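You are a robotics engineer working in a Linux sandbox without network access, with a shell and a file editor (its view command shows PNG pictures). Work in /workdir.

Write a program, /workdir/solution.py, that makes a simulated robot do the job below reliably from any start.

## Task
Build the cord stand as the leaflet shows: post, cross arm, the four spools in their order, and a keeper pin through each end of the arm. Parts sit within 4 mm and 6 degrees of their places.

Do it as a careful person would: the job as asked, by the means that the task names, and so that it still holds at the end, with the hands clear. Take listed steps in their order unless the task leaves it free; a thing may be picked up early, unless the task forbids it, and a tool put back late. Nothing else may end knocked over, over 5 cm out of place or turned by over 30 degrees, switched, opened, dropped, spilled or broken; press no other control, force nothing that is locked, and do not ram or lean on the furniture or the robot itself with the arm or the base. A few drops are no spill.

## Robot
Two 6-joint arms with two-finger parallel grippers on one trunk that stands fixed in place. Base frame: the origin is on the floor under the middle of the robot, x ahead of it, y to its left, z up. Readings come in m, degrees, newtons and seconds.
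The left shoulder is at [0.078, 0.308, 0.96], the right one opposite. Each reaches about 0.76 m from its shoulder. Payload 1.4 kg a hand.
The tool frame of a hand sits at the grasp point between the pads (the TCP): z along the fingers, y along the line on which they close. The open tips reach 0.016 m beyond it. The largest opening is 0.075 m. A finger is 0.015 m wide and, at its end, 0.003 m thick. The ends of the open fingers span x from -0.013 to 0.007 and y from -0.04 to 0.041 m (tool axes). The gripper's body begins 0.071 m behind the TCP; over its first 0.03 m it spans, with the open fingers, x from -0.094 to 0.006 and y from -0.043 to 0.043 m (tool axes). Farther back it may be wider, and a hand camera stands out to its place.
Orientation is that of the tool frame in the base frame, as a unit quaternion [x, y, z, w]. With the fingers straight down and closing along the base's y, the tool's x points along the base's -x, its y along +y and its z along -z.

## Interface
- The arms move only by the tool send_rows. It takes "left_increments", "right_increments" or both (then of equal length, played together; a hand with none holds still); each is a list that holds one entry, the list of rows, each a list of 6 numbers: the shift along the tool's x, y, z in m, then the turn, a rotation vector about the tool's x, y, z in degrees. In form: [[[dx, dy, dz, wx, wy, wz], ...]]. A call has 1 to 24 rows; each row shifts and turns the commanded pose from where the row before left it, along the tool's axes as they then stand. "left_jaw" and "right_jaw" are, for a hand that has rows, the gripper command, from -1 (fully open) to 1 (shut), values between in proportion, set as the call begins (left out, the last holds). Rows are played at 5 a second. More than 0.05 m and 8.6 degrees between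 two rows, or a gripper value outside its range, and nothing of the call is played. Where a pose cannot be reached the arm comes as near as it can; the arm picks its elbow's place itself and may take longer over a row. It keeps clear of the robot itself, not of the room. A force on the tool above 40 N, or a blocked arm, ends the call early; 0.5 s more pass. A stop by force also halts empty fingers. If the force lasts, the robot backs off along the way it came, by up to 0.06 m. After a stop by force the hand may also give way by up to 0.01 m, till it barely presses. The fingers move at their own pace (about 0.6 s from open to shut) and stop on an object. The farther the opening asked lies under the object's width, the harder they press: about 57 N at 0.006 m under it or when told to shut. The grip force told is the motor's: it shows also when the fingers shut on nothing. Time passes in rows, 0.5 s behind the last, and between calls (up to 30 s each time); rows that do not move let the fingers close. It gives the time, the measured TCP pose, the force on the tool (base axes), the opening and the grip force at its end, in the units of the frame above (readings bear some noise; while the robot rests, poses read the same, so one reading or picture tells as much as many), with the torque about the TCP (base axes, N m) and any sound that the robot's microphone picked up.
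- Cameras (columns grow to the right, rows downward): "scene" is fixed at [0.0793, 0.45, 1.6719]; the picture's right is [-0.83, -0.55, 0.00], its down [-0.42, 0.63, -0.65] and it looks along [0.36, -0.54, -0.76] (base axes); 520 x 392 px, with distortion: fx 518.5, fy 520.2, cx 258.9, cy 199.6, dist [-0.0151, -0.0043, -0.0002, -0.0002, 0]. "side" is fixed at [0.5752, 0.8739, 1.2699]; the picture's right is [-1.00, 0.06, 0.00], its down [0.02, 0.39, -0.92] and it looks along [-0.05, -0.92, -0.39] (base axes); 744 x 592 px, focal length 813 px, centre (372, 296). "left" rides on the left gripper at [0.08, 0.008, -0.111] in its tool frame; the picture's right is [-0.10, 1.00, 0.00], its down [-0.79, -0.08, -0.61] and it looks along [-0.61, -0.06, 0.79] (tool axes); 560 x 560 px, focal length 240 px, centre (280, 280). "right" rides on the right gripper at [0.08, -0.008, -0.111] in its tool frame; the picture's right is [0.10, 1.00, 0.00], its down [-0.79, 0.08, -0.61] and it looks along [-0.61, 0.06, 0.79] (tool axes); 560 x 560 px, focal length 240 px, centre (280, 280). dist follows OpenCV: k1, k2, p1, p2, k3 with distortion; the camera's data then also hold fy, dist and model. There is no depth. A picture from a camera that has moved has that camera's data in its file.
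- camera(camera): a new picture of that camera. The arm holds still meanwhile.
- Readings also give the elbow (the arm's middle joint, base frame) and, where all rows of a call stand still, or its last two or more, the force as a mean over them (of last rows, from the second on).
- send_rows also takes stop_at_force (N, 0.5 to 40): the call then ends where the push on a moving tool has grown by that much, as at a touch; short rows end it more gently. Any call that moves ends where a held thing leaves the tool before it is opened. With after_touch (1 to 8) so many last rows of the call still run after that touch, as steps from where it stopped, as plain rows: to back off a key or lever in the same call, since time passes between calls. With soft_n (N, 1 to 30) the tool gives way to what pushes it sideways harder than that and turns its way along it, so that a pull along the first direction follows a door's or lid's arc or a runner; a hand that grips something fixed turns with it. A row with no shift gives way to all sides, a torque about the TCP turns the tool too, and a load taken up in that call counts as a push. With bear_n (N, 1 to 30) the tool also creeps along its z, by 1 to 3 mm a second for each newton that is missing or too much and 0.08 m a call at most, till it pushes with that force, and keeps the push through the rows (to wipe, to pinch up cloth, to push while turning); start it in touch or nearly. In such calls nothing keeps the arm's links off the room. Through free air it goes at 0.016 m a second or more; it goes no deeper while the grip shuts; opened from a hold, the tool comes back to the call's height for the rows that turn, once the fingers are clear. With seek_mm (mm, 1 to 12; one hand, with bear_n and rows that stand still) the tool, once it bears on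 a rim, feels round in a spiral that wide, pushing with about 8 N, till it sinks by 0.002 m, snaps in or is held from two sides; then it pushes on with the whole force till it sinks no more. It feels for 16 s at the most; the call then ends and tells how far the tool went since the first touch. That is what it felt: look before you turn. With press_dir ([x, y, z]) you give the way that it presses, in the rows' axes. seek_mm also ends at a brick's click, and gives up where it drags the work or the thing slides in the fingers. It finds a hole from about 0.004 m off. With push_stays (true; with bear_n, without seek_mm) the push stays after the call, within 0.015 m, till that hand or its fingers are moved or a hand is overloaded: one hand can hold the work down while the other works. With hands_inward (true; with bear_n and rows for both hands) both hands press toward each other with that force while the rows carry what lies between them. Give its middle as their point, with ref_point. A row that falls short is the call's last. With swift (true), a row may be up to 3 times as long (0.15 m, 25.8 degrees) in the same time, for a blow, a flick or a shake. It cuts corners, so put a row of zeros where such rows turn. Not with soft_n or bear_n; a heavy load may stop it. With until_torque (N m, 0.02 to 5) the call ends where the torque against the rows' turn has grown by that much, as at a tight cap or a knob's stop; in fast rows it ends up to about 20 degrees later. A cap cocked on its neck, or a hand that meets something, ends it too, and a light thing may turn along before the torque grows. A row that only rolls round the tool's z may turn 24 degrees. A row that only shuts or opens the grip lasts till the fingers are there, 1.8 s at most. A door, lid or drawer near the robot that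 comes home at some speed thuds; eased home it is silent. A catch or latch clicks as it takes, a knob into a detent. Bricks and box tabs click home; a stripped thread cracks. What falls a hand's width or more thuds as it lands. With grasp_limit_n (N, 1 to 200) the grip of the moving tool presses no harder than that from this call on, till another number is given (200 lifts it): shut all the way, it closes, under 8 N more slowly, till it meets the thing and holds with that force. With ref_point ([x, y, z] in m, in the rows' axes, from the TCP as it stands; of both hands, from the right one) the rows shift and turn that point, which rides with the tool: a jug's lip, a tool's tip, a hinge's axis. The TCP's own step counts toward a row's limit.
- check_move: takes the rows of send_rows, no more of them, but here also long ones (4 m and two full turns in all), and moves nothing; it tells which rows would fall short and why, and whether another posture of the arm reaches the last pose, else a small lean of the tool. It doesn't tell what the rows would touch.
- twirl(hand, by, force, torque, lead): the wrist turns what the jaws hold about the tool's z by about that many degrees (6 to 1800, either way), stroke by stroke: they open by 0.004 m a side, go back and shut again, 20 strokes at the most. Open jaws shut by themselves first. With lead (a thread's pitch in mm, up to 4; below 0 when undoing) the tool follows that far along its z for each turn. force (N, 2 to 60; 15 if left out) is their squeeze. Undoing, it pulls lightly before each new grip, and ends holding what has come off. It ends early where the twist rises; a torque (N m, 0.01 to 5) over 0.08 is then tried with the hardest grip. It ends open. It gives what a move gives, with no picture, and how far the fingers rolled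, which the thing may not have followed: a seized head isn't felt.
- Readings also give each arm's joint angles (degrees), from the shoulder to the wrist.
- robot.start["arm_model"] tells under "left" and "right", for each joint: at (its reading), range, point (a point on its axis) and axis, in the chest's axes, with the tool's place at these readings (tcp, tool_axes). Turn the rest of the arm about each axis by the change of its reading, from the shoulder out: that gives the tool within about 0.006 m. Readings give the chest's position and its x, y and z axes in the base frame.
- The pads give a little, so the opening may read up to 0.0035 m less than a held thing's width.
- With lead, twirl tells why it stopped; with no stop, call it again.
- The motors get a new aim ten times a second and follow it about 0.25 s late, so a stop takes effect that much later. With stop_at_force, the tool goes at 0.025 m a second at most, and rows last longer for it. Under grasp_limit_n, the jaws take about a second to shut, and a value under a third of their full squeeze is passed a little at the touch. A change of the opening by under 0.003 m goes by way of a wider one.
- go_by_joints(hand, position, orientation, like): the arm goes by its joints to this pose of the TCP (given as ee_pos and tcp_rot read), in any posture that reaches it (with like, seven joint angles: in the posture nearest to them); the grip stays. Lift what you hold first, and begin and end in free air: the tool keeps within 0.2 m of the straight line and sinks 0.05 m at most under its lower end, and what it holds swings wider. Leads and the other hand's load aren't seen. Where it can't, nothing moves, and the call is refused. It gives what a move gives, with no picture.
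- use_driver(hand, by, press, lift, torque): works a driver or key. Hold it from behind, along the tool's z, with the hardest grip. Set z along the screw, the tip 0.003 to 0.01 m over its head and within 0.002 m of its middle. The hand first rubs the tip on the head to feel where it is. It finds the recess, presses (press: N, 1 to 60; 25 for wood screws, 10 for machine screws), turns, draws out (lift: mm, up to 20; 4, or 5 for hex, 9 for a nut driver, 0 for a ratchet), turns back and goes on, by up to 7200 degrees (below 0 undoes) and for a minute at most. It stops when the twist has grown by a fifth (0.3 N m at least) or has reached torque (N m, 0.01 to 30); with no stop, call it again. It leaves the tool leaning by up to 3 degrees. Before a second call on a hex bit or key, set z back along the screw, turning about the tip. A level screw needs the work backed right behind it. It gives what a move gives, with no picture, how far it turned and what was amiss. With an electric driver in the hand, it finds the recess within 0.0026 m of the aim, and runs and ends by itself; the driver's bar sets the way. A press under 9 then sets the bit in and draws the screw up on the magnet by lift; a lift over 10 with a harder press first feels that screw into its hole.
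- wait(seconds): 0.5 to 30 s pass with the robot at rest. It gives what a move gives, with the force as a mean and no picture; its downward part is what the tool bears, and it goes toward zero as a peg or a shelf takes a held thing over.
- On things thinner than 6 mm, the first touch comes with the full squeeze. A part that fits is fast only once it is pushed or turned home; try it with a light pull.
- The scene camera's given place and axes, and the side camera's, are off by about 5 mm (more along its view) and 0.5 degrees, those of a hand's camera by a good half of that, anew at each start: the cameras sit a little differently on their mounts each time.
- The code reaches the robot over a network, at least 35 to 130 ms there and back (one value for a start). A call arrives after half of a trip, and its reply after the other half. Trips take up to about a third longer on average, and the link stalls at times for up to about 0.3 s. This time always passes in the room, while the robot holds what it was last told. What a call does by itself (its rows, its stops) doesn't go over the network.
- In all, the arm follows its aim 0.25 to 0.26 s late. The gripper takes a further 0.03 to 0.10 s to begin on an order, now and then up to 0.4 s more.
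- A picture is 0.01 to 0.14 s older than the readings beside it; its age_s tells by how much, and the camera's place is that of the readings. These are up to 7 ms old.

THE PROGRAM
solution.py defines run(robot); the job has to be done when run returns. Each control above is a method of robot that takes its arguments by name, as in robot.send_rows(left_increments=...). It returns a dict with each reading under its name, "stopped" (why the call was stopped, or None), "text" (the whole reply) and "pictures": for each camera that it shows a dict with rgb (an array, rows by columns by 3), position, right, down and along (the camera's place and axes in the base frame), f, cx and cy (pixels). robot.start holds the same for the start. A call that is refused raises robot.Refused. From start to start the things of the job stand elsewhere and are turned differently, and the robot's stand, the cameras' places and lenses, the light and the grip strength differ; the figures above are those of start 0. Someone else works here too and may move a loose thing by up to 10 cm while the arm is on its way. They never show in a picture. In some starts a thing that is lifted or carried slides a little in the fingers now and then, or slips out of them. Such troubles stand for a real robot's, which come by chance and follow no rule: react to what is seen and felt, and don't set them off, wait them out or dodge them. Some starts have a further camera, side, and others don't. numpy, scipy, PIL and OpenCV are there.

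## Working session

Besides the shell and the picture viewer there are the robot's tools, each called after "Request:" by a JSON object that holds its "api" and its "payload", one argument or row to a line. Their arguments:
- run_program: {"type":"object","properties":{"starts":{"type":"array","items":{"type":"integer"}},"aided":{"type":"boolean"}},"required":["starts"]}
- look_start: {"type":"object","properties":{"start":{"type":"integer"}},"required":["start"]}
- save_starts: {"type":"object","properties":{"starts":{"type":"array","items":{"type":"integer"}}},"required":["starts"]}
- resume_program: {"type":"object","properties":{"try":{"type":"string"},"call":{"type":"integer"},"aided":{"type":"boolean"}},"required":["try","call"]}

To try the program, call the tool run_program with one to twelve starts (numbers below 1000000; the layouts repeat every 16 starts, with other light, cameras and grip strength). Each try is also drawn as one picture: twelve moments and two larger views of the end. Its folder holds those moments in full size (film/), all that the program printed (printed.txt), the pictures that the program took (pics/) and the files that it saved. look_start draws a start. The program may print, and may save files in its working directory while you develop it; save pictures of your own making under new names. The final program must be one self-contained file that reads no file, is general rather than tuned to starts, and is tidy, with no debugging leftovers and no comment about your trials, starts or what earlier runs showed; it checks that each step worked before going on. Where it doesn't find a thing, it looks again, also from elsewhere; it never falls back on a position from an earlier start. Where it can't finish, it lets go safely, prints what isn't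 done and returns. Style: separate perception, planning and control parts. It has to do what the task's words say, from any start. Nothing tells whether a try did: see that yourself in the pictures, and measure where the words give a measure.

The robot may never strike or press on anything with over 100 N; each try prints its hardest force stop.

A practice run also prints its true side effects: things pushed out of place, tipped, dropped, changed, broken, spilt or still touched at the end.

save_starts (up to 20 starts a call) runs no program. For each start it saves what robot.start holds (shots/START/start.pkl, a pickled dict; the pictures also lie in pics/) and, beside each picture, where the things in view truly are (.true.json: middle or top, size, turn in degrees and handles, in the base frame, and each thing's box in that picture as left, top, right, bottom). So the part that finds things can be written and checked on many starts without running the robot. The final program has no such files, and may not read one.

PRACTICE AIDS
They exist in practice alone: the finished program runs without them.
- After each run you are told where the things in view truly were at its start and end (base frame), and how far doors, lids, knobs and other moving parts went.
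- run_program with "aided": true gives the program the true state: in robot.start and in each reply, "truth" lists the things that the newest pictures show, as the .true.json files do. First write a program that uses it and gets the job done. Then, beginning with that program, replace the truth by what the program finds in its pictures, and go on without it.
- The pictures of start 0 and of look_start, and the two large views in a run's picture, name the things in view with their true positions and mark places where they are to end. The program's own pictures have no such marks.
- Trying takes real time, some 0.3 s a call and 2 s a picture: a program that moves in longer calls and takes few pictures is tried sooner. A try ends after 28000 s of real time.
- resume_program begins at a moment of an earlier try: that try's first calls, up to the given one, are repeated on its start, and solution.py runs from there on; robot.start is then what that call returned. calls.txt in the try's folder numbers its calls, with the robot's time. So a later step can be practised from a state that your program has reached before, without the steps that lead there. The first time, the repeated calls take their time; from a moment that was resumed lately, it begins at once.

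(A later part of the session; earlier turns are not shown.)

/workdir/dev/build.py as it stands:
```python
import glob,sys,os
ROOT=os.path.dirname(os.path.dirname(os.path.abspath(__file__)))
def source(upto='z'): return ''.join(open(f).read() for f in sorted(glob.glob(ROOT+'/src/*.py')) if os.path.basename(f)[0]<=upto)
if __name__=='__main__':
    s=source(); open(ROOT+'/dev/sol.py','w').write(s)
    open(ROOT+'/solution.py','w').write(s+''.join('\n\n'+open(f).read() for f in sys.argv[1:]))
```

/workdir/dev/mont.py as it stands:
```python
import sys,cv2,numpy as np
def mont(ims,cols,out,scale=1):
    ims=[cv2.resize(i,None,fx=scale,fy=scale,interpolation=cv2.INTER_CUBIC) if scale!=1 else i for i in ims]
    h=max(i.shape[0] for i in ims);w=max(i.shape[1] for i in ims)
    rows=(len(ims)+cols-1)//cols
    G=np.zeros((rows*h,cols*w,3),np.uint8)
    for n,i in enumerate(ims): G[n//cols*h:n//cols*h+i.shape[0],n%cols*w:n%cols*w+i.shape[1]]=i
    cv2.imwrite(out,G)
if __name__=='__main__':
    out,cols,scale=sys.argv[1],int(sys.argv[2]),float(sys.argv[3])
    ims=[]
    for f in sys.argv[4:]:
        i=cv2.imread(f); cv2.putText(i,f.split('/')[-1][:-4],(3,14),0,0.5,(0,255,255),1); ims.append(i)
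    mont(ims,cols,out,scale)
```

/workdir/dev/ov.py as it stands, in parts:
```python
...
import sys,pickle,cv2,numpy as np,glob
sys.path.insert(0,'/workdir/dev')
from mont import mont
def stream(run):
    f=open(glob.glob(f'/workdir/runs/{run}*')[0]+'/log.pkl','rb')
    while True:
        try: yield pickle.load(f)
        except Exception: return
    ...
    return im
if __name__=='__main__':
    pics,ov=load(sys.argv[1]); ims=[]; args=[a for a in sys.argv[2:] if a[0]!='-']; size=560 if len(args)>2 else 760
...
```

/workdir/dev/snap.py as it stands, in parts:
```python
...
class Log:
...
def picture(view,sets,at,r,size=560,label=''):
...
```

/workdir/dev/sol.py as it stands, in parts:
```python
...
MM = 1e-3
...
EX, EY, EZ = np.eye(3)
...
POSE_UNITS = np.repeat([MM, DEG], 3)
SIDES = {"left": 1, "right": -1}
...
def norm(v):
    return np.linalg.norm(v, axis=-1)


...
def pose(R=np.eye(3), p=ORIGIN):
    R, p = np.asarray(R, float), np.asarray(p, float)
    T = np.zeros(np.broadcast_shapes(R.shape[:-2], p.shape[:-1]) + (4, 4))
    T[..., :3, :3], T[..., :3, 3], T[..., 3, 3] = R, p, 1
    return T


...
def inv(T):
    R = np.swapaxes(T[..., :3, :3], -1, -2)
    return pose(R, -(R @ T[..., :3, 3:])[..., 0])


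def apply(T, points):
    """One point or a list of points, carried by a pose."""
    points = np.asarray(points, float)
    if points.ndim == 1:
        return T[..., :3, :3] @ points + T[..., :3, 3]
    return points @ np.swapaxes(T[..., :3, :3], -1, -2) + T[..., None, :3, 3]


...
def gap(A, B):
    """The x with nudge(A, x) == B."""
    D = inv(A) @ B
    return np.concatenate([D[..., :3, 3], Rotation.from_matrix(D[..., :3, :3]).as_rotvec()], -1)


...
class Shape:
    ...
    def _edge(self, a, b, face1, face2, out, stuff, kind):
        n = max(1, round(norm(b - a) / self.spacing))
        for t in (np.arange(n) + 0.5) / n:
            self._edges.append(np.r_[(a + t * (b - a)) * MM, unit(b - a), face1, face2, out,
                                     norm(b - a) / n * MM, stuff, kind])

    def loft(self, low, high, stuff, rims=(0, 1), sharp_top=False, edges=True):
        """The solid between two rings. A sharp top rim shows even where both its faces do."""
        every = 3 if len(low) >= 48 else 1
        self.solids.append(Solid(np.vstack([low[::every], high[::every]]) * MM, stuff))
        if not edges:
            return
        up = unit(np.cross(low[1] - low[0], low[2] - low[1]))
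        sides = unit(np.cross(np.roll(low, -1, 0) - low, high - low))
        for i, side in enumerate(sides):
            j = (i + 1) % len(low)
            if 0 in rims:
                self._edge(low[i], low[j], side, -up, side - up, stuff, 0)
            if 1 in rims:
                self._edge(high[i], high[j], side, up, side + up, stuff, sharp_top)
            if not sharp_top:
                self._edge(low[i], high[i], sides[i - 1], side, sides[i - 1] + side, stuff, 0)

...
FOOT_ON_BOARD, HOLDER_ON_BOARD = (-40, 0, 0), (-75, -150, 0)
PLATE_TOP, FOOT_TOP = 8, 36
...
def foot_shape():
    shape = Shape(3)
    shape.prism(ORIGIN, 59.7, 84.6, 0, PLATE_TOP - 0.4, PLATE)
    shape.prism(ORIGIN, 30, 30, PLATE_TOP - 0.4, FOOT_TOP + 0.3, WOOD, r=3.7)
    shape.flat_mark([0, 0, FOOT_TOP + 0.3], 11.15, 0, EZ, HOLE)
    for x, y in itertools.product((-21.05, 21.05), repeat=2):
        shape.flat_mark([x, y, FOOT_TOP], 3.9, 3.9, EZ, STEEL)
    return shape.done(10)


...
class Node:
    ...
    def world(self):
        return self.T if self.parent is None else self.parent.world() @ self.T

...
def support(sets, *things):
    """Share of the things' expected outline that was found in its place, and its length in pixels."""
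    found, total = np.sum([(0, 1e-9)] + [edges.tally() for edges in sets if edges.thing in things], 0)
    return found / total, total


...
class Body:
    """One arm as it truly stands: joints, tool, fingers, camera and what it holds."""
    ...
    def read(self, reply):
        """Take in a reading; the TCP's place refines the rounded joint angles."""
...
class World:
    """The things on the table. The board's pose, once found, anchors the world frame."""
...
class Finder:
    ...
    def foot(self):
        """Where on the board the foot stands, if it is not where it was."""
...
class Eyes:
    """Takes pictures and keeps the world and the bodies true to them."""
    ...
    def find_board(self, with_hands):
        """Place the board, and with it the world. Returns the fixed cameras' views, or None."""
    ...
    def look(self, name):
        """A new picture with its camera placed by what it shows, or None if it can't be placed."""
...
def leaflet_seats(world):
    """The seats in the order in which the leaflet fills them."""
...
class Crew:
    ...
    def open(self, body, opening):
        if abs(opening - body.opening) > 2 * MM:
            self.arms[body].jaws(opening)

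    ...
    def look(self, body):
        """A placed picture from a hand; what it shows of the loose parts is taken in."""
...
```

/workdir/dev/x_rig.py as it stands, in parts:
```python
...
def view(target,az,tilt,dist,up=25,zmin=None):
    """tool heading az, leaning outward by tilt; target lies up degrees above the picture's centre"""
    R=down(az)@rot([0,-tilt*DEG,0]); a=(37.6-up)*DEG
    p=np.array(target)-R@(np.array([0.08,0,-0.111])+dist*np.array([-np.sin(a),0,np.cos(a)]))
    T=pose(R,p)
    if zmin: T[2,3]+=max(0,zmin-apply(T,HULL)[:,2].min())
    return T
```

```bash
cd /workdir; cat > dev/tr.py <<'E'
from snap import *
L=Log(sys.argv[1]); k=int(sys.argv[2]); a,b=int(sys.argv[3]),int(sys.argv[4]); last=None
for d in L.snaps:
    if a<=d['n']<=b and d['part']==k:
        st,Tw,T,cov=d['parts'][k]; sh=L.W.parts[k].shape; B=inv(d['board'])@Tw
        print(d['n'],st,apply(B,sh.centre)/MM,B[:3,2],'sig',np.sqrt(np.diag(cov))/POSE_UNITS, (T[:3,3]/MM,T[:3,2]) if st=='held' else '')
E
python dev/tr.py 011_start43 6 0 133; python dev/tr.py 011_start43 7 0 133;  python dev/ov.py 011_start43 87,280,220,100 88,280,220,100 106,280,220,100 107,280,220,100
```

```text
23 loose [-168.85 -299.46   10.01] [0.02 0.04 1.  ] sig [0.31 0.39 0.82 2.57 2.17 0.05] 
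24 loose [-168.85 -299.46   10.01] [0.02 0.04 1.  ] sig [0.31 0.39 0.82 2.57 2.17 0.05] 
25 loose [-168.85 -299.46   10.01] [0.02 0.04 1.  ] sig [0.31 0.39 0.82 2.57 2.17 0.05] 
26 loose [-168.85 -299.46   10.01] [0.02 0.04 1.  ] sig [0.31 0.39 0.82 2.57 2.17 0.05] 
27 loose [-168.85 -299.46   10.01] [0.02 0.04 1.  ] sig [0.31 0.39 0.82 2.57 2.17 0.05] 
28 loose [-168.85 -299.46   10.01] [0.02 0.04 1.  ] sig [0.31 0.39 0.82 2.57 2.17 0.05] 
29 loose [-168.85 -299.46   10.01] [0.02 0.04 1.  ] sig [0.31 0.39 0.82 2.57 2.17 0.05] 
30 loose [-168.85 -299.46   10.01] [0.02 0.04 1.  ] sig [0.31 0.39 0.82 2.57 2.17 0.05] 
31 loose [-168.85 -299.46   10.01] [0.02 0.04 1.  ] sig [0.31 0.39 0.82 2.57 2.17 0.05] 
32 loose [-168.85 -299.46   10.01] [0.02 0.04 1.  ] sig [0.31 0.39 0.82 2.57 2.17 0.05] 
33 loose [-168.85 -299.46   10.01] [0.02 0.04 1.  ] sig [0.31 0.39 0.82 2.57 2.17 0.05] 
34 loose [-168.85 -299.46   10.01] [0.02 0.04 1.  ] sig [0.31 0.39 0.82 2.57 2.17 0.05] 
35 loose [-168.85 -299.46   10.01] [0.02 0.04 1.  ] sig [0.31 0.39 0.82 2.57 2.17 0.05] 
36 loose [-168.85 -299.46   10.01] [0.02 0.04 1.  ] sig [0.31 0.39 0.82 2.57 2.17 0.05] 
37 loose [-168.85 -299.46   10.01] [0.02 0.04 1.  ] sig [0.31 0.39 0.82 2.57 2.17 0.05] 
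38 loose [-168.85 -299.46   10.01] [0.02 0.04 1.  ] sig [0.31 0.39 0.82 2.57 2.17 0.05] 
65 loose [-168.85 -299.46   10.01] [0.02 0.04 1.  ] sig [0.31 0.39 0.82 2.57 2.17 0.05] 
66 loose [-168.85 -299.46   10.01] [0.02 0.04 1.  ] sig [0.31 0.39 0.82 2.57 2.17 0.05] 
67 loose [-168.55 -299.8     9.9 ] [0.03 0.07 1.  ] sig [0.36 0.39 0.87 2.19 1.98 0.07] 
68 loose [-168.55 -299.8     9.9 ] [0.03 0.07 1.  ] sig [0.36 0.39 0.87 2.19 1.98 0.07] 
69 loose [-168.57 -299.91    9.87] [0.04 0.08 1.  ] sig [0.36 0.36 0.92 1.96 1.9  0.09] 
70 loose [-168.57 -299.91    9.87] [0.04 0.08 1.  ] sig [0.36 0.36 0.92 1.96 1.9  0.09] 
71 loose [-168.66 -300.05    9.86] [0.05 0.09 0.99] sig [0.36 0.36 0.98 1.84 1.85 0.1 ] 
72 loose [-168.66 -300.05    9.86] [0.05 0.09 0.99] sig [0.36 0.36 0.98 1.84 1.85 0.1 ] 
73 loose [-168.72 -300.23    9.85] [0.05 0.1  0.99] sig [0.37 0.36 1.03 1.77 1.84 0.11] 
74 loose [-168.72 -300.23    9.85] [0.05 0.1  0.99] sig [0.37 0.36 1.03 1.77 1.84 0.11] 
83 loose [-168.82 -300.33    9.84] [0.06 0.11 0.99] sig [0.35 0.35 1.08 1.7  1.79 0.12] 
87 loose [-168.82 -300.33    9.84] [0.06 0.11 0.99] sig [0.35 0.35 1.08 1.7  1.79 0.12] 
88 loose [-168.44 -299.44    9.37] [0.01 0.01 1.  ] sig [0.24 0.5  1.47 2.32 1.86 0.13] 
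91 loose [-168.2  -299.15    9.56] [-0.01 -0.02  1.  ] sig [0.2  0.48 1.38 1.57 1.26 0.14] 
94 loose [-168.15 -299.34    9.62] [-0.01 -0.01  1.  ] sig [0.67 0.63 0.41 1.29 1.31 0.15] 
97 loose [-168.2  -299.44    9.63] [-0.02 -0.01  1.  ] sig [0.85 0.78 0.38 1.34 1.41 0.16] 
100 loose [-168.29 -299.38    9.63] [-0.02 -0.01  1.  ] sig [0.97 0.89 0.39 1.41 1.51 0.17] 
103 loose [-168.38 -299.45    9.68] [-0.02 -0.01  1.  ] sig [1.04 0.95 0.41 1.45 1.56 0.17] 
106 loose [-168.58 -299.39    9.67] [-0.02 -0.    1.  ] sig [1.1  1.01 0.44 1.49 1.61 0.18] 
107 loose [-168.54 -299.52    9.65] [-0.02 -0.    1.  ] sig [0.93 1.17 0.44 1.63 1.47 0.19] 
109 held [ -42.19 -109.24  191.35] [0.02 0.   1.  ] sig [1.34 0.28 1.32 0.62 2.5  0.05] (array([-0.26, -0.  ,  6.91]), array([-0.77,  0.  , -0.64]))
111 held [ -39.37 -112.5   169.88] [-0.01 -0.    1.  ] sig [1.32 0.34 0.42 1.   3.19 0.07] (array([ 0.57, -0.27,  6.12]), array([-0.78, -0.  , -0.63]))
113 held [ -41.32 -110.74  167.27] [-0. -0.  1.] sig [1.39 0.42 0.36 1.14 3.44 0.09] (array([-0.12, -0.09,  8.11]), array([-0.78,  0.01, -0.63]))
115 held [ -40.61 -111.22  157.01] [-0. -0.  1.] sig [0.79 0.34 0.28 0.93 2.14 0.1 ] (array([-0.28, -0.06,  8.38]), array([-0.78,  0.01, -0.63]))
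117 held [ -40.43 -114.79  179.22] [-0.01 -0.07  1.  ] sig [0.6  0.28 0.26 0.81 1.71 0.11] (array([-0.2 , -0.08,  8.25]), array([-0.77,  0.01, -0.63]))
119 held [ -39.08 -110.38  168.29] [-0. -0.  1.] sig [1.48 0.49 0.53 1.36 3.76 0.12] (array([-0.18, -0.61,  6.27]), array([-0.76,  0.01, -0.65]))
121 held [ -38.64 -111.58  152.49] [0. 0. 1.] sig [1.14 0.36 0.4  1.   2.85 0.13] (array([-0.17, -0.68,  6.61]), array([-0.77, -0.  , -0.64]))
124 loose [ -18.39 -221.61    6.11] [-0.25  0.97  0.05] sig [1.08 1.12 2.37 4.14 3.16 0.05] 
125 loose [ -18.16 -220.17    6.04] [-0.24  0.97  0.06] sig [0.54 1.05 1.86 3.73 2.43 0.07] 
127 loose [ -18.01 -219.98    6.13] [-0.24  0.97  0.05] sig [0.44 1.23 1.93 3.77 1.9  0.09] 
129 loose [ -20.11 -216.54    6.33] [-0.24  0.97  0.04] sig [0.56 0.67 0.65 2.08 1.74 0.1 ] 
131 loose [ -20.1  -216.43    6.27] [-0.24  0.97  0.05] sig [0.64 0.72 0.65 1.87 1.7  0.11] 
133 loose [ -20.2  -216.47    6.22] [-0.24  0.97  0.04] sig [0.7  0.77 0.69 1.91 1.71 0.12] 
9 loose [-145.21 -136.93    9.82] [ 0.01 -0.05  1.  ] sig [0.18 0.24 0.69 1.84 1.46 0.05] 
10 loose [-145.15 -137.11    9.49] [-0.01 -0.01  1.  ] sig [0.36 0.11 0.65 0.71 1.18 0.07] 
12 loose [-145.17 -137.27    9.54] [-0.02  0.    1.  ] sig [0.33 0.1  0.63 0.51 0.94 0.09] 
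14 loose [-145.27 -137.29    9.63] [-0.02  0.    1.  ] sig [0.59 0.78 0.54 1.11 1.26 0.1 ] 
16 loose [-145.22 -137.36    9.71] [-0.02  0.    1.  ] sig [0.67 1.08 0.52 1.47 1.45 0.11] 
18 loose [-145.24 -137.42    9.77] [-0.02  0.    1.  ] sig [0.75 1.3  0.52 1.74 1.57 0.12] 
20 loose [-145.25 -137.49    9.84] [-0.01 -0.    1.  ] sig [0.8  1.49 0.52 1.96 1.65 0.13] 
24 loose [-145.25 -137.56    9.9 ] [-0.01  0.    1.  ] sig [0.84 1.65 0.53 2.16 1.7  0.14] 
25 loose [-145.16 -137.13    9.83] [-0.01  0.    1.  ] sig [0.44 1.08 0.6  2.25 1.33 0.15] 
26 loose [-145.3  -137.61    9.77] [-0.01  0.    1.  ] sig [0.26 0.85 0.67 2.29 0.91 0.16] 
27 loose [-145.26 -137.67    9.73] [-0.01  0.    1.  ] sig [0.42 1.05 0.7  2.39 1.12 0.17] 
28 loose [-145.4  -137.76    9.66] [-0.01  0.    1.  ] sig [0.27 0.91 0.75 2.48 1.   0.17] 
29 loose [-145.33 -137.73    9.55] [-0.01  0.    1.  ] sig [0.44 1.12 0.76 2.57 1.2  0.18] 
30 loose [-145.36 -137.87    9.52] [-0.01 -0.01  1.  ] sig [0.31 1.07 0.79 2.09 0.81 0.19] 
31 loose [-145.36 -137.75    9.45] [-0.01 -0.01  1.  ] sig [0.5  1.28 0.83 2.24 1.12 0.19] 
32 loose [-145.45 -137.91    9.47] [-0.01 -0.02  1.  ] sig [0.37 1.22 0.85 1.92 0.89 0.2 ] 
33 loose [-145.45 -137.91    9.47] [-0.01 -0.02  1.  ] sig [0.37 1.22 0.85 1.92 0.89 0.2 ] 
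34 loose [-145.54 -137.89    9.47] [-0.01 -0.02  1.  ] sig [0.41 1.27 0.88 1.8  0.89 0.21] 
35 loose [-145.54 -137.89    9.47] [-0.01 -0.02  1.  ] sig [0.41 1.27 0.88 1.8  0.89 0.21] 
36 loose [-145.5  -137.84    9.46] [-0.01 -0.02  1.  ] sig [0.45 1.33 0.92 1.68 0.9  0.21] 
37 loose [-145.5  -137.84    9.46] [-0.01 -0.02  1.  ] sig [0.45 1.33 0.92 1.68 0.9  0.21] 
38 loose [-145.28 -137.67    9.53] [-0.01 -0.02  1.  ] sig [0.33 1.34 0.91 1.75 1.05 0.22] 
41 loose [-145.38 -137.57    9.45] [-0.01 -0.02  1.  ] sig [0.48 1.35 0.87 1.92 1.12 0.22] 
42 loose [-145.42 -137.05    9.7 ] [-0.   -0.02  1.  ] sig [0.3  0.41 0.51 1.55 1.05 0.23] 
43 loose [-145.48 -136.84    9.67] [ 0.   -0.02  1.  ] sig [0.3  0.45 0.59 1.47 1.04 0.23] 
44 loose [-145.61 -136.87    9.6 ] [ 0.01 -0.02  1.  ] sig [0.33 0.48 0.66 1.49 1.07 0.24] 
45 loose [-145.76 -136.78    9.52] [ 0.01 -0.02  1.  ] sig [0.35 0.49 0.72 1.44 1.1  0.24] 
46 loose [-145.62 -137.09    9.5 ] [ 0.   -0.02  1.  ] sig [0.36 0.13 0.74 0.69 1.1  0.25] 
49 loose [-145.5  -137.12    9.4 ] [ 0.03 -0.02  1.  ] sig [0.28 0.16 0.8  0.91 1.18 0.25] 
51 loose [-145.5  -137.12    9.4 ] [ 0.03 -0.02  1.  ] sig [0.28 0.16 0.8  0.91 1.18 0.25] 
53 loose [-145.5  -137.12    9.4 ] [ 0.03 -0.02  1.  ] sig [0.28 0.16 0.8  0.91 1.18 0.25] 
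55 loose [-145.5  -137.12    9.4 ] [ 0.03 -0.02  1.  ] sig [0.28 0.16 0.8  0.91 1.18 0.25] 
57 loose [-145.5  -137.12    9.4 ] [ 0.03 -0.02  1.  ] sig [0.28 0.16 0.8  0.91 1.18 0.25] 
59 loose [-145.5  -137.12    9.4 ] [ 0.03 -0.02  1.  ] sig [0.28 0.16 0.8  0.91 1.18 0.25] 
61 loose [-145.5  -137.12    9.4 ] [ 0.03 -0.02  1.  ] sig [0.28 0.16 0.8  0.91 1.18 0.25] 
66 loose [-145.5  -137.12    9.4 ] [ 0.03 -0.02  1.  ] sig [0.28 0.16 0.8  0.91 1.18 0.25] 
68 loose [-145.5  -137.12    9.4 ] [ 0.03 -0.02  1.  ] sig [0.28 0.16 0.8  0.91 1.18 0.25] 
70 loose [-145.5  -137.12    9.4 ] [ 0.03 -0.02  1.  ] sig [0.28 0.16 0.8  0.91 1.18 0.25] 
71 loose [-145.5  -137.12    9.4 ] [ 0.03 -0.02  1.  ] sig [0.28 0.16 0.8  0.91 1.18 0.25] 
72 loose [-145.34 -137.41    9.75] [ 0.02 -0.02  1.  ] sig [0.48 0.63 0.55 1.16 1.2  0.26] 
73 loose [-145.22 -137.21    9.81] [ 0.02 -0.02  1.  ] sig [0.52 0.51 0.57 1.47 1.41 0.26] 
74 loose [-145.35 -137.2     9.79] [ 0.02 -0.02  1.  ] sig [0.63 0.91 0.62 1.69 1.49 0.27] 
75 loose [-145.07 -137.16    9.77] [ 0.03 -0.02  1.  ] sig [0.51 0.58 0.69 1.85 1.55 0.27] 
76 loose [-145.07 -137.16    9.77] [ 0.03 -0.02  1.  ] sig [0.51 0.58 0.69 1.85 1.55 0.27] 
77 loose [-145.07 -137.16    9.77] [ 0.03 -0.02  1.  ] sig [0.51 0.58 0.69 1.85 1.55 0.27] 
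79 loose [-145.07 -137.16    9.77] [ 0.03 -0.02  1.  ] sig [0.51 0.58 0.69 1.85 1.55 0.27] 
81 loose [-145.07 -137.16    9.77] [ 0.03 -0.02  1.  ] sig [0.51 0.58 0.69 1.85 1.55 0.27] 
83 loose [-145.07 -137.16    9.77] [ 0.03 -0.02  1.  ] sig [0.51 0.58 0.69 1.85 1.55 0.27] 
85 loose [-145.07 -137.16    9.77] [ 0.03 -0.02  1.  ] sig [0.51 0.58 0.69 1.85 1.55 0.27] 
87 loose [-145.07 -137.16    9.77] [ 0.03 -0.02  1.  ] sig [0.51 0.58 0.69 1.85 1.55 0.27] 
88 loose [-145.53 -136.79    9.73] [ 0.01 -0.02  1.  ] sig [0.34 0.68 0.57 1.61 1.06 0.28] 
91 loose [-145.36 -136.35    9.77] [ 0.01 -0.01  1.  ] sig [0.37 0.79 0.61 1.65 0.97 0.28] 
94 loose [-145.27 -136.47    9.77] [ 0.   -0.01  1.  ] sig [0.8  0.85 0.44 1.74 1.34 0.29] 
97 loose [-145.2  -136.58    9.69] [ 0.   -0.01  1.  ] sig [1.   1.   0.41 1.78 1.56 0.29] 
100 loose [-145.2  -136.63    9.68] [ 0.   -0.01  1.  ] sig [1.15 1.13 0.41 1.82 1.71 0.3 ] 
103 loose [-145.16 -136.72    9.7 ] [-0.   -0.01  1.  ] sig [1.27 1.24 0.42 1.86 1.81 0.3 ] 
106 loose [-145.17 -136.81    9.72] [-0.   -0.01  1.  ] sig [1.36 1.33 0.43 1.9  1.89 0.3 ] 
107 loose [-145.25 -136.9     9.65] [-0.   -0.02  1.  ] sig [1.35 1.5  0.45 2.01 1.94 0.31] 
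117 loose [-145.44 -137.04    9.72] [-0.01 -0.02  1.  ] sig [1.37 1.64 0.43 2.08 1.91 0.31] 
119 loose [-145.15 -137.      9.67] [-0.   -0.01  1.  ] sig [0.24 0.39 0.45 1.45 1.06 0.32] 
121 loose [-145.04 -137.03    9.63] [-0. -0.  1.] sig [0.25 0.42 0.54 1.43 0.99 0.32] 
124 loose [-144.94 -137.02    9.57] [-0. -0.  1.] sig [0.23 0.46 0.62 1.47 0.98 0.32] 
125 loose [-145.07 -137.1     9.91] [0. 0. 1.] sig [0.42 0.87 0.4  1.61 0.98 0.33] 
127 held [ -38.3  -109.75  185.36] [0. 0. 1.] sig [1.34 0.28 1.32 0.62 2.5  0.05] (array([0.01, 0.  , 6.01]), array([-0.76, -0.  , -0.64]))
129 held [ -39.99 -110.04  168.05] [-0.  0.  1.] sig [0.78 0.22 0.29 0.54 1.89 0.07] (array([0.68, 0.03, 6.7 ]), array([-0.77, -0.  , -0.64]))
131 held [ -39.6  -109.75  156.31] [-0.01 -0.01  1.  ] sig [0.6  0.2  0.26 0.52 1.6  0.09] (array([ 0.7 , -0.01,  6.82]), array([-0.76,  0.  , -0.64]))
```

View /workdir/v/ov.png

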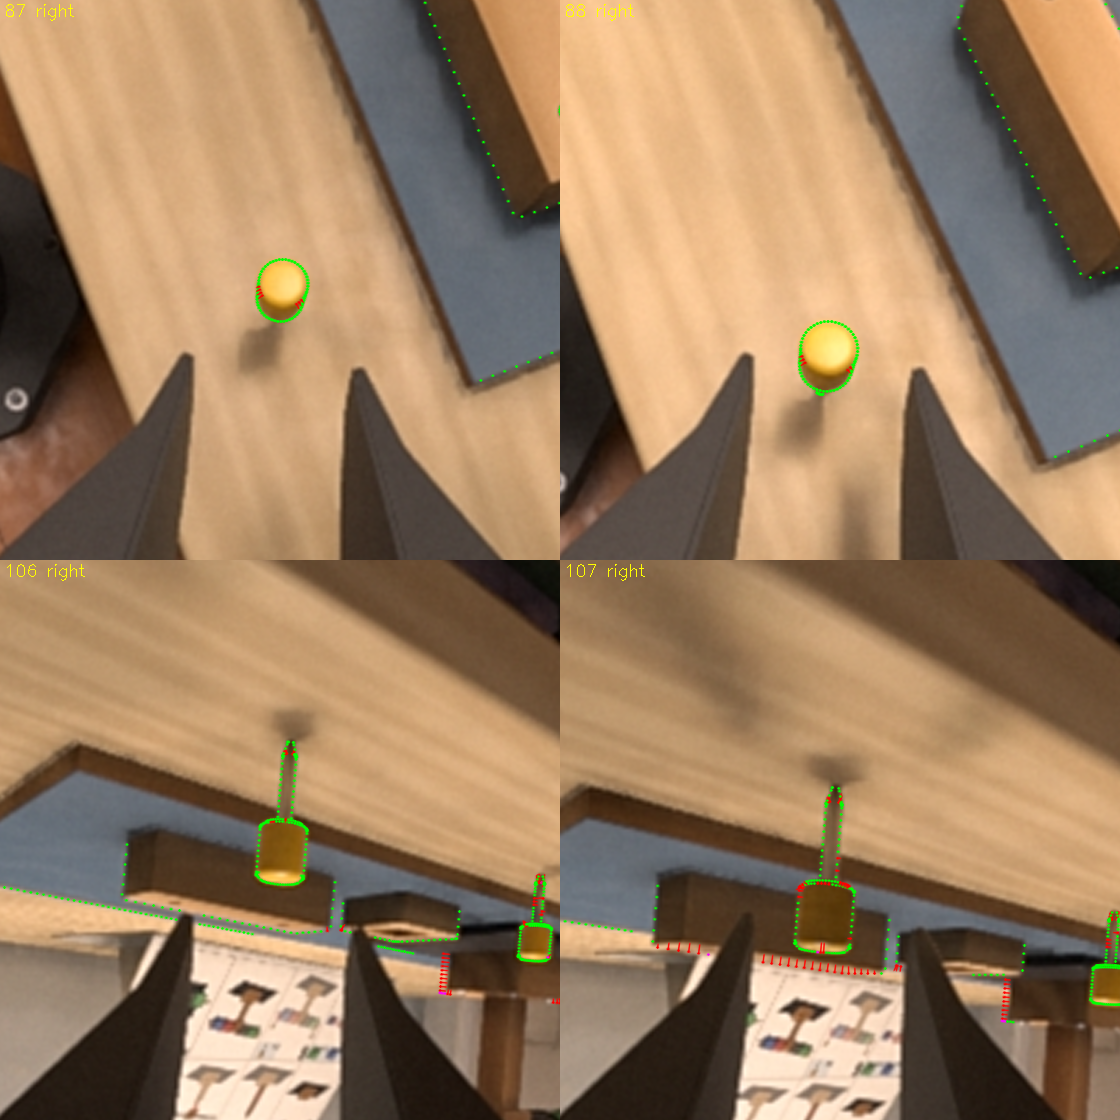

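```bash
cd /workdir; python dev/ov.py 011_start43 16,250,130,60 49,160,280,60 114,300,50,60 77,280,280,280 83,280,280,280 85,280,280,280; cp v/ov.png v/a.png; python dev/ov.py 011_start50 22,110,350,60 23,430,160,80 -p
```

```text
(no output)
```

View /workdir/v/a.png

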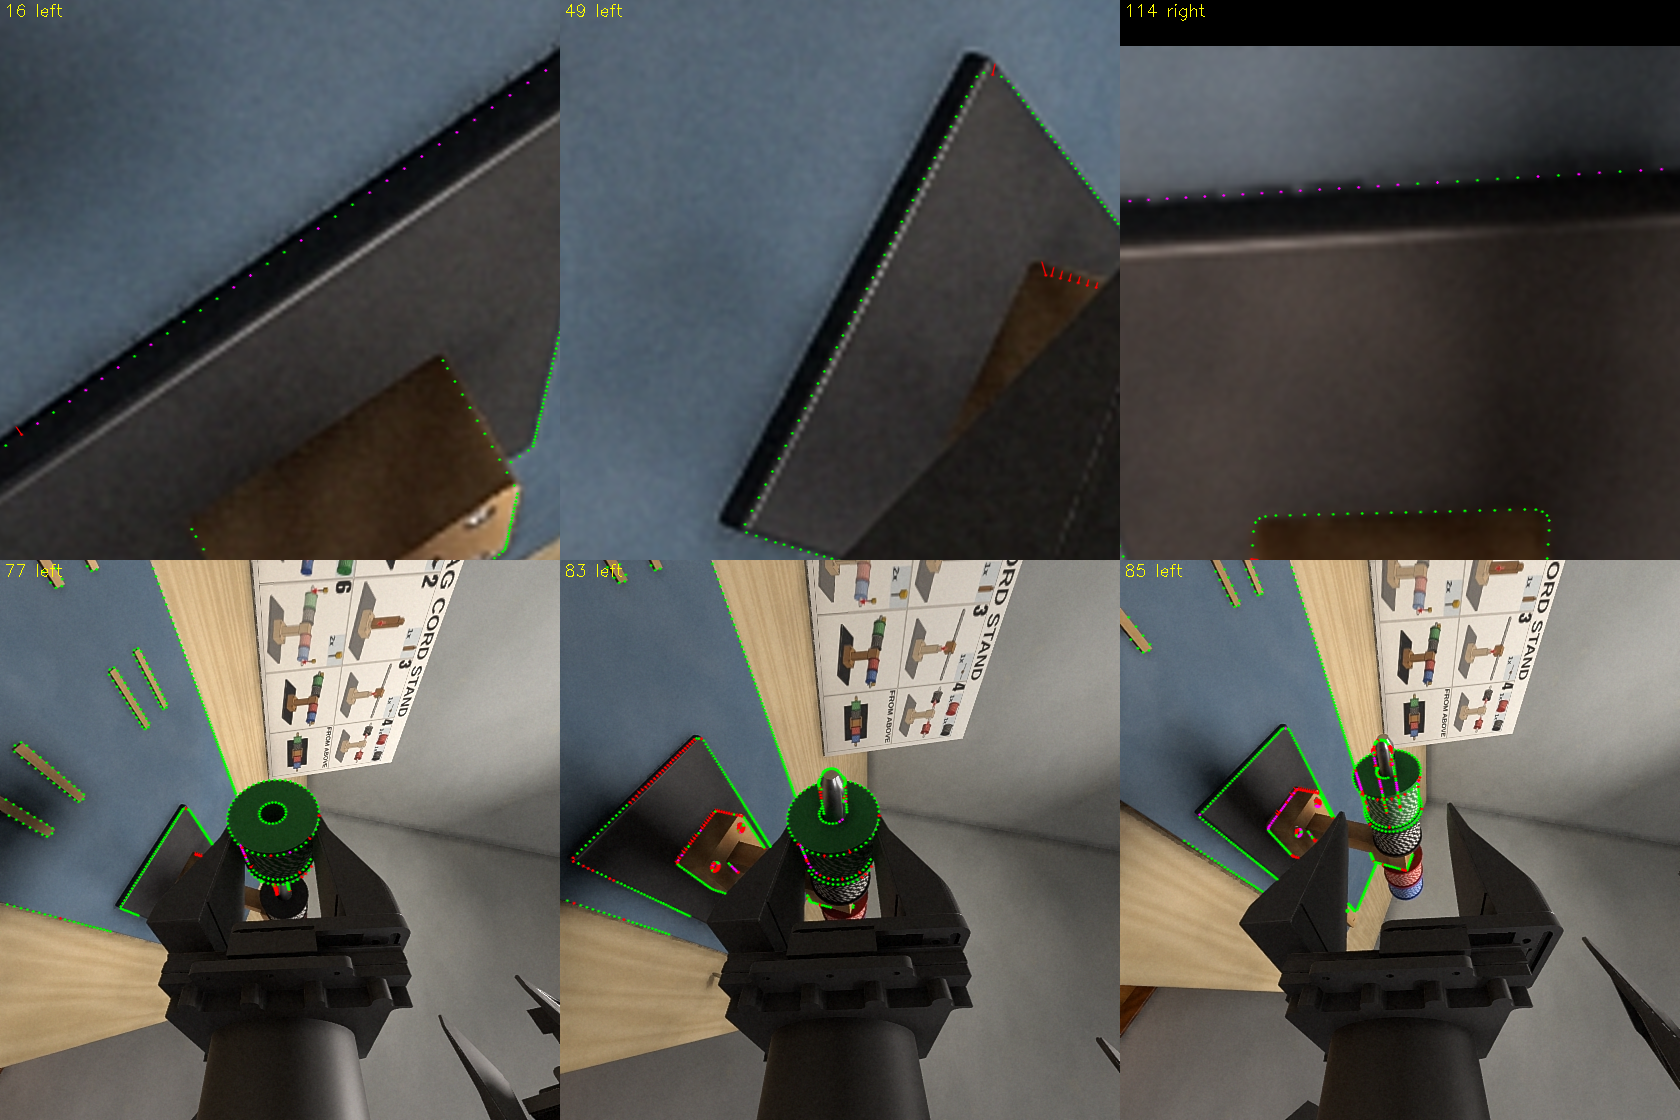

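```bash
cd /workdir; python - <<'E'
import re
def sub(f,a,b,n=1):
    s=open('src/'+f).read(); assert s.count(a)>=1,(f,a); open('src/'+f,'w').write(s.replace(a,b) if n==0 else s.replace(a,b,n))
sub('b_shapes.py','''    def loft(self, low, high, stuff, rims=(0, 1), sharp_top=False, edges=True):
        """The solid between two rings. A sharp top rim shows even where both its faces do."""''','''    def loft(self, low, high, stuff, rims=(0, 1), sharp_top=False, dark_side=False, edges=True):
        """The solid between two rings. A sharp top rim shows even where both its faces do."""''')
sub('b_shapes.py','self._edge(low[i], low[j], side, -up, side - up, stuff, 0)','self._edge(low[i], low[j], side, -up, side - up, HOLE if dark_side else stuff, 0)')
sub('b_shapes.py','0, PLATE_TOP - 0.4, PLATE)','0, PLATE_TOP - 0.4, PLATE, dark_side=True)')
E
cat > dev/replay.py <<'E'
"""replay.py RUN : feed a logged run's readings and pictures to Eyes.look"""
import sys; sys.path.insert(0,'/workdir/dev')
import sol
from sol import *
import ov, snap
from mont import mont
np.set_printoptions(precision=1,suppress=True,linewidth=200)
class R: pass
def dec(rep): return dict(rep,pictures={k:dict(v,rgb=cv2.imdecode(v['rgb'],1)) for k,v in rep.get('pictures',{}).items()})
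def replay(run,upto=9999,show=()):
    S=list(ov.stream(run)); r=R(); r.start=dec(S[0][2]); W=World(); B={s:Body(r.start,s) for s in SIDES}; E=Eyes(r,W,B); seats=leaflet_seats(W)
    snaps=[(b,c) for a,b,c in S if a=='snap']; cams=[c for a,b,c in S if a=='camera']; it=iter(cams); r.camera=lambda camera: dec(next(it))
    last={}; f0=sol.fit
    def f(*a,**k):
        out=f0(*a,**k)
        if len(a[1])==2 and a[1][0] is W.board: last['sets']=out[0]
        return out
    sol.fit=f; sol.note=lambda *w: print('   ',*w)
    E.find_board(False); n=0; skip=len(E.fixed); rows=[]; ims=[]
    for a,b,c in S[1:]:
        if a in('snap','overlay','command'): continue
        if a!='camera':
            for body in B.values(): body.read(c)
            continue
        n+=1
        if n<=skip: continue
        if n>upto: break
        d=next((c for m,c in snaps if m>=n),None) if n>=snaps[0][0] else None
        for body in B.values(): body.held=None
        if d:
            for p,(st,Tw,T,cov) in zip(W.parts,d['parts']):
                p.state,p.parent,p.T=st,None,Tw
                if st=='held':
                    h=min(B.values(),key=lambda h:norm(h.tool.T[:3,3]-Tw[:3,3])); h.held=p; p.T,p.parent=T,h.tool
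        body=B.get(b['camera']); T=body and body.tool.T; v=E.look(b['camera']); s=last['sets']
        x=gap(T,body.tool.T)/POSE_UNITS if body else np.zeros(6)
        rows.append((n,v is not None,*support(s,W.board),*support(s,W.foot),*x,*(gap(pose(p=np.array(FOOT_ON_BOARD)*MM),W.foot.T)/POSE_UNITS)[[0,1,5]]))
        if n in show:
            s[0].view.number=n; ims.append(snap.picture(s[0].view,s,apply(s[0].view.eye.world(),EZ),280))
    sol.fit=f0
    if ims: mont(ims,3,'/workdir/v/ov.png')
    return np.array(rows)
if __name__=='__main__':
    A=replay(sys.argv[1],int(sys.argv[2]) if len(sys.argv)>2 else 9999,[int(x) for x in sys.argv[3:]])
    for r in A:
        if not r[1] or (r[2]<.7 and r[3]>100) or (r[4]<.7 and r[5]>100) or np.abs(r[-3:]).max()>1.2: print(int(r[0]),int(r[1]),'board %.2f %d foot %.2f %d'%tuple(r[2:6]),r[6:12],r[12:])
    print('board',np.percentile(A[A[:,3]>100,2],[2,10,50])*100,'foot',np.percentile(A[A[:,5]>100,4],[2,10,50])*100,'rms',np.sqrt((A[8:,6:12]**2).mean(0))*10,'foot',A[:,12:].mean(0)*10,A[:,12:].std(0)*10)
E
python dev/build.py dev/tail.py; (time python dev/replay.py 011_start43) > v/r43.txt 2>&1 & python dev/replay.py 011_start50 70; wait; cat v/r43.txt
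```

```text
34 1 board 1.00 636 foot 0.70 691 [-0.2 -0.8 -0.   0.1 -0.  -0.3] [0.2 0.4 0.1]
46 1 board 0.99 867 foot 0.65 469 [-0.9 -0.9  0.4  0.  -0.4  0. ] [-0.1 -0.2 -0. ]
board [81.4 87.  98. ] foot [70.2 75.8 96.7] rms [8.9 4.9 7.8 1.3 1.3 1.2] foot [0.6 2.5 0.1] [2.1 2.8 0.5]
88 1 board 1.00 975 foot 0.36 112 [-0.2  0.3 -0.1 -0.2 -0.  -0.1] [-0.2 -0.2 -0.1]
89 1 board 0.59 375 foot 0.75 93 [ 0.6  0.1 -0.   0.   0.1  0.1] [-0.3 -0.2 -0.1]
90 1 board 0.59 377 foot 0.75 93 [ 0. -0. -0.  0. -0.  0.] [-0.3 -0.2 -0.1]
92 1 board 0.60 337 foot 0.79 50 [ 0.3  0.  -0.1  0.   0.1  0.1] [-0.3 -0.2 -0.1]
93 1 board 0.59 337 foot 0.80 50 [ 0. -0. -0.  0. -0.  0.] [-0.3 -0.2 -0.1]
95 1 board 0.61 342 foot 0.89 50 [ 0.2  0.2 -0.  -0.   0.   0.1] [-0.3 -0.1 -0.1]
96 1 board 0.61 341 foot 0.89 50 [ 0.  0. -0.  0. -0.  0.] [-0.3 -0.1 -0.1]
97 1 board 0.66 391 foot 0.82 100 [ 0.3  0.5  0.1 -0.1  0.   0. ] [-0.3 -0.1 -0.1]
98 1 board 0.60 342 foot 0.89 50 [-0.1  0.3  0.  -0.1 -0.   0. ] [-0.3 -0.1 -0.1]
99 1 board 0.60 342 foot 0.89 50 [ 0.  0. -0. -0. -0.  0.] [-0.3 -0.1 -0.1]
100 1 board 0.64 384 foot 0.82 94 [ 0.3  0.1 -0.   0.   0.1  0. ] [-0.3 -0.1 -0.1]
101 1 board 0.59 335 foot 0.90 50 [-0.1 -0.5 -0.1  0.1 -0.   0. ] [-0.3 -0.1 -0.1]
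102 1 board 0.61 335 foot 0.93 50 [ 0. -0. -0.  0. -0.  0.] [-0.3 -0.1 -0.1]
104 1 board 0.59 337 foot 0.82 50 [ 0.3  0.2 -0.1 -0.   0.   0.1] [-0.3 -0.  -0.2]
105 1 board 0.59 337 foot 0.81 50 [ 0.  0. -0. -0.  0.  0.] [-0.3 -0.  -0.2]
107 1 board 0.65 305 foot 0.83 47 [ 0.1  1.   0.1 -0.2 -0.   0.1] [-0.3 -0.  -0.2]
board [59.  72.9 97.4] foot [80.  84.4 96.8] rms [6.9 5.4 3.9 1.1 1.  0.9] foot [-0.6  2.2 -0.6] [1.8 3.2 0.5]

real	0m25.116s
user	0m32.043s
sys	0m0.357s
```

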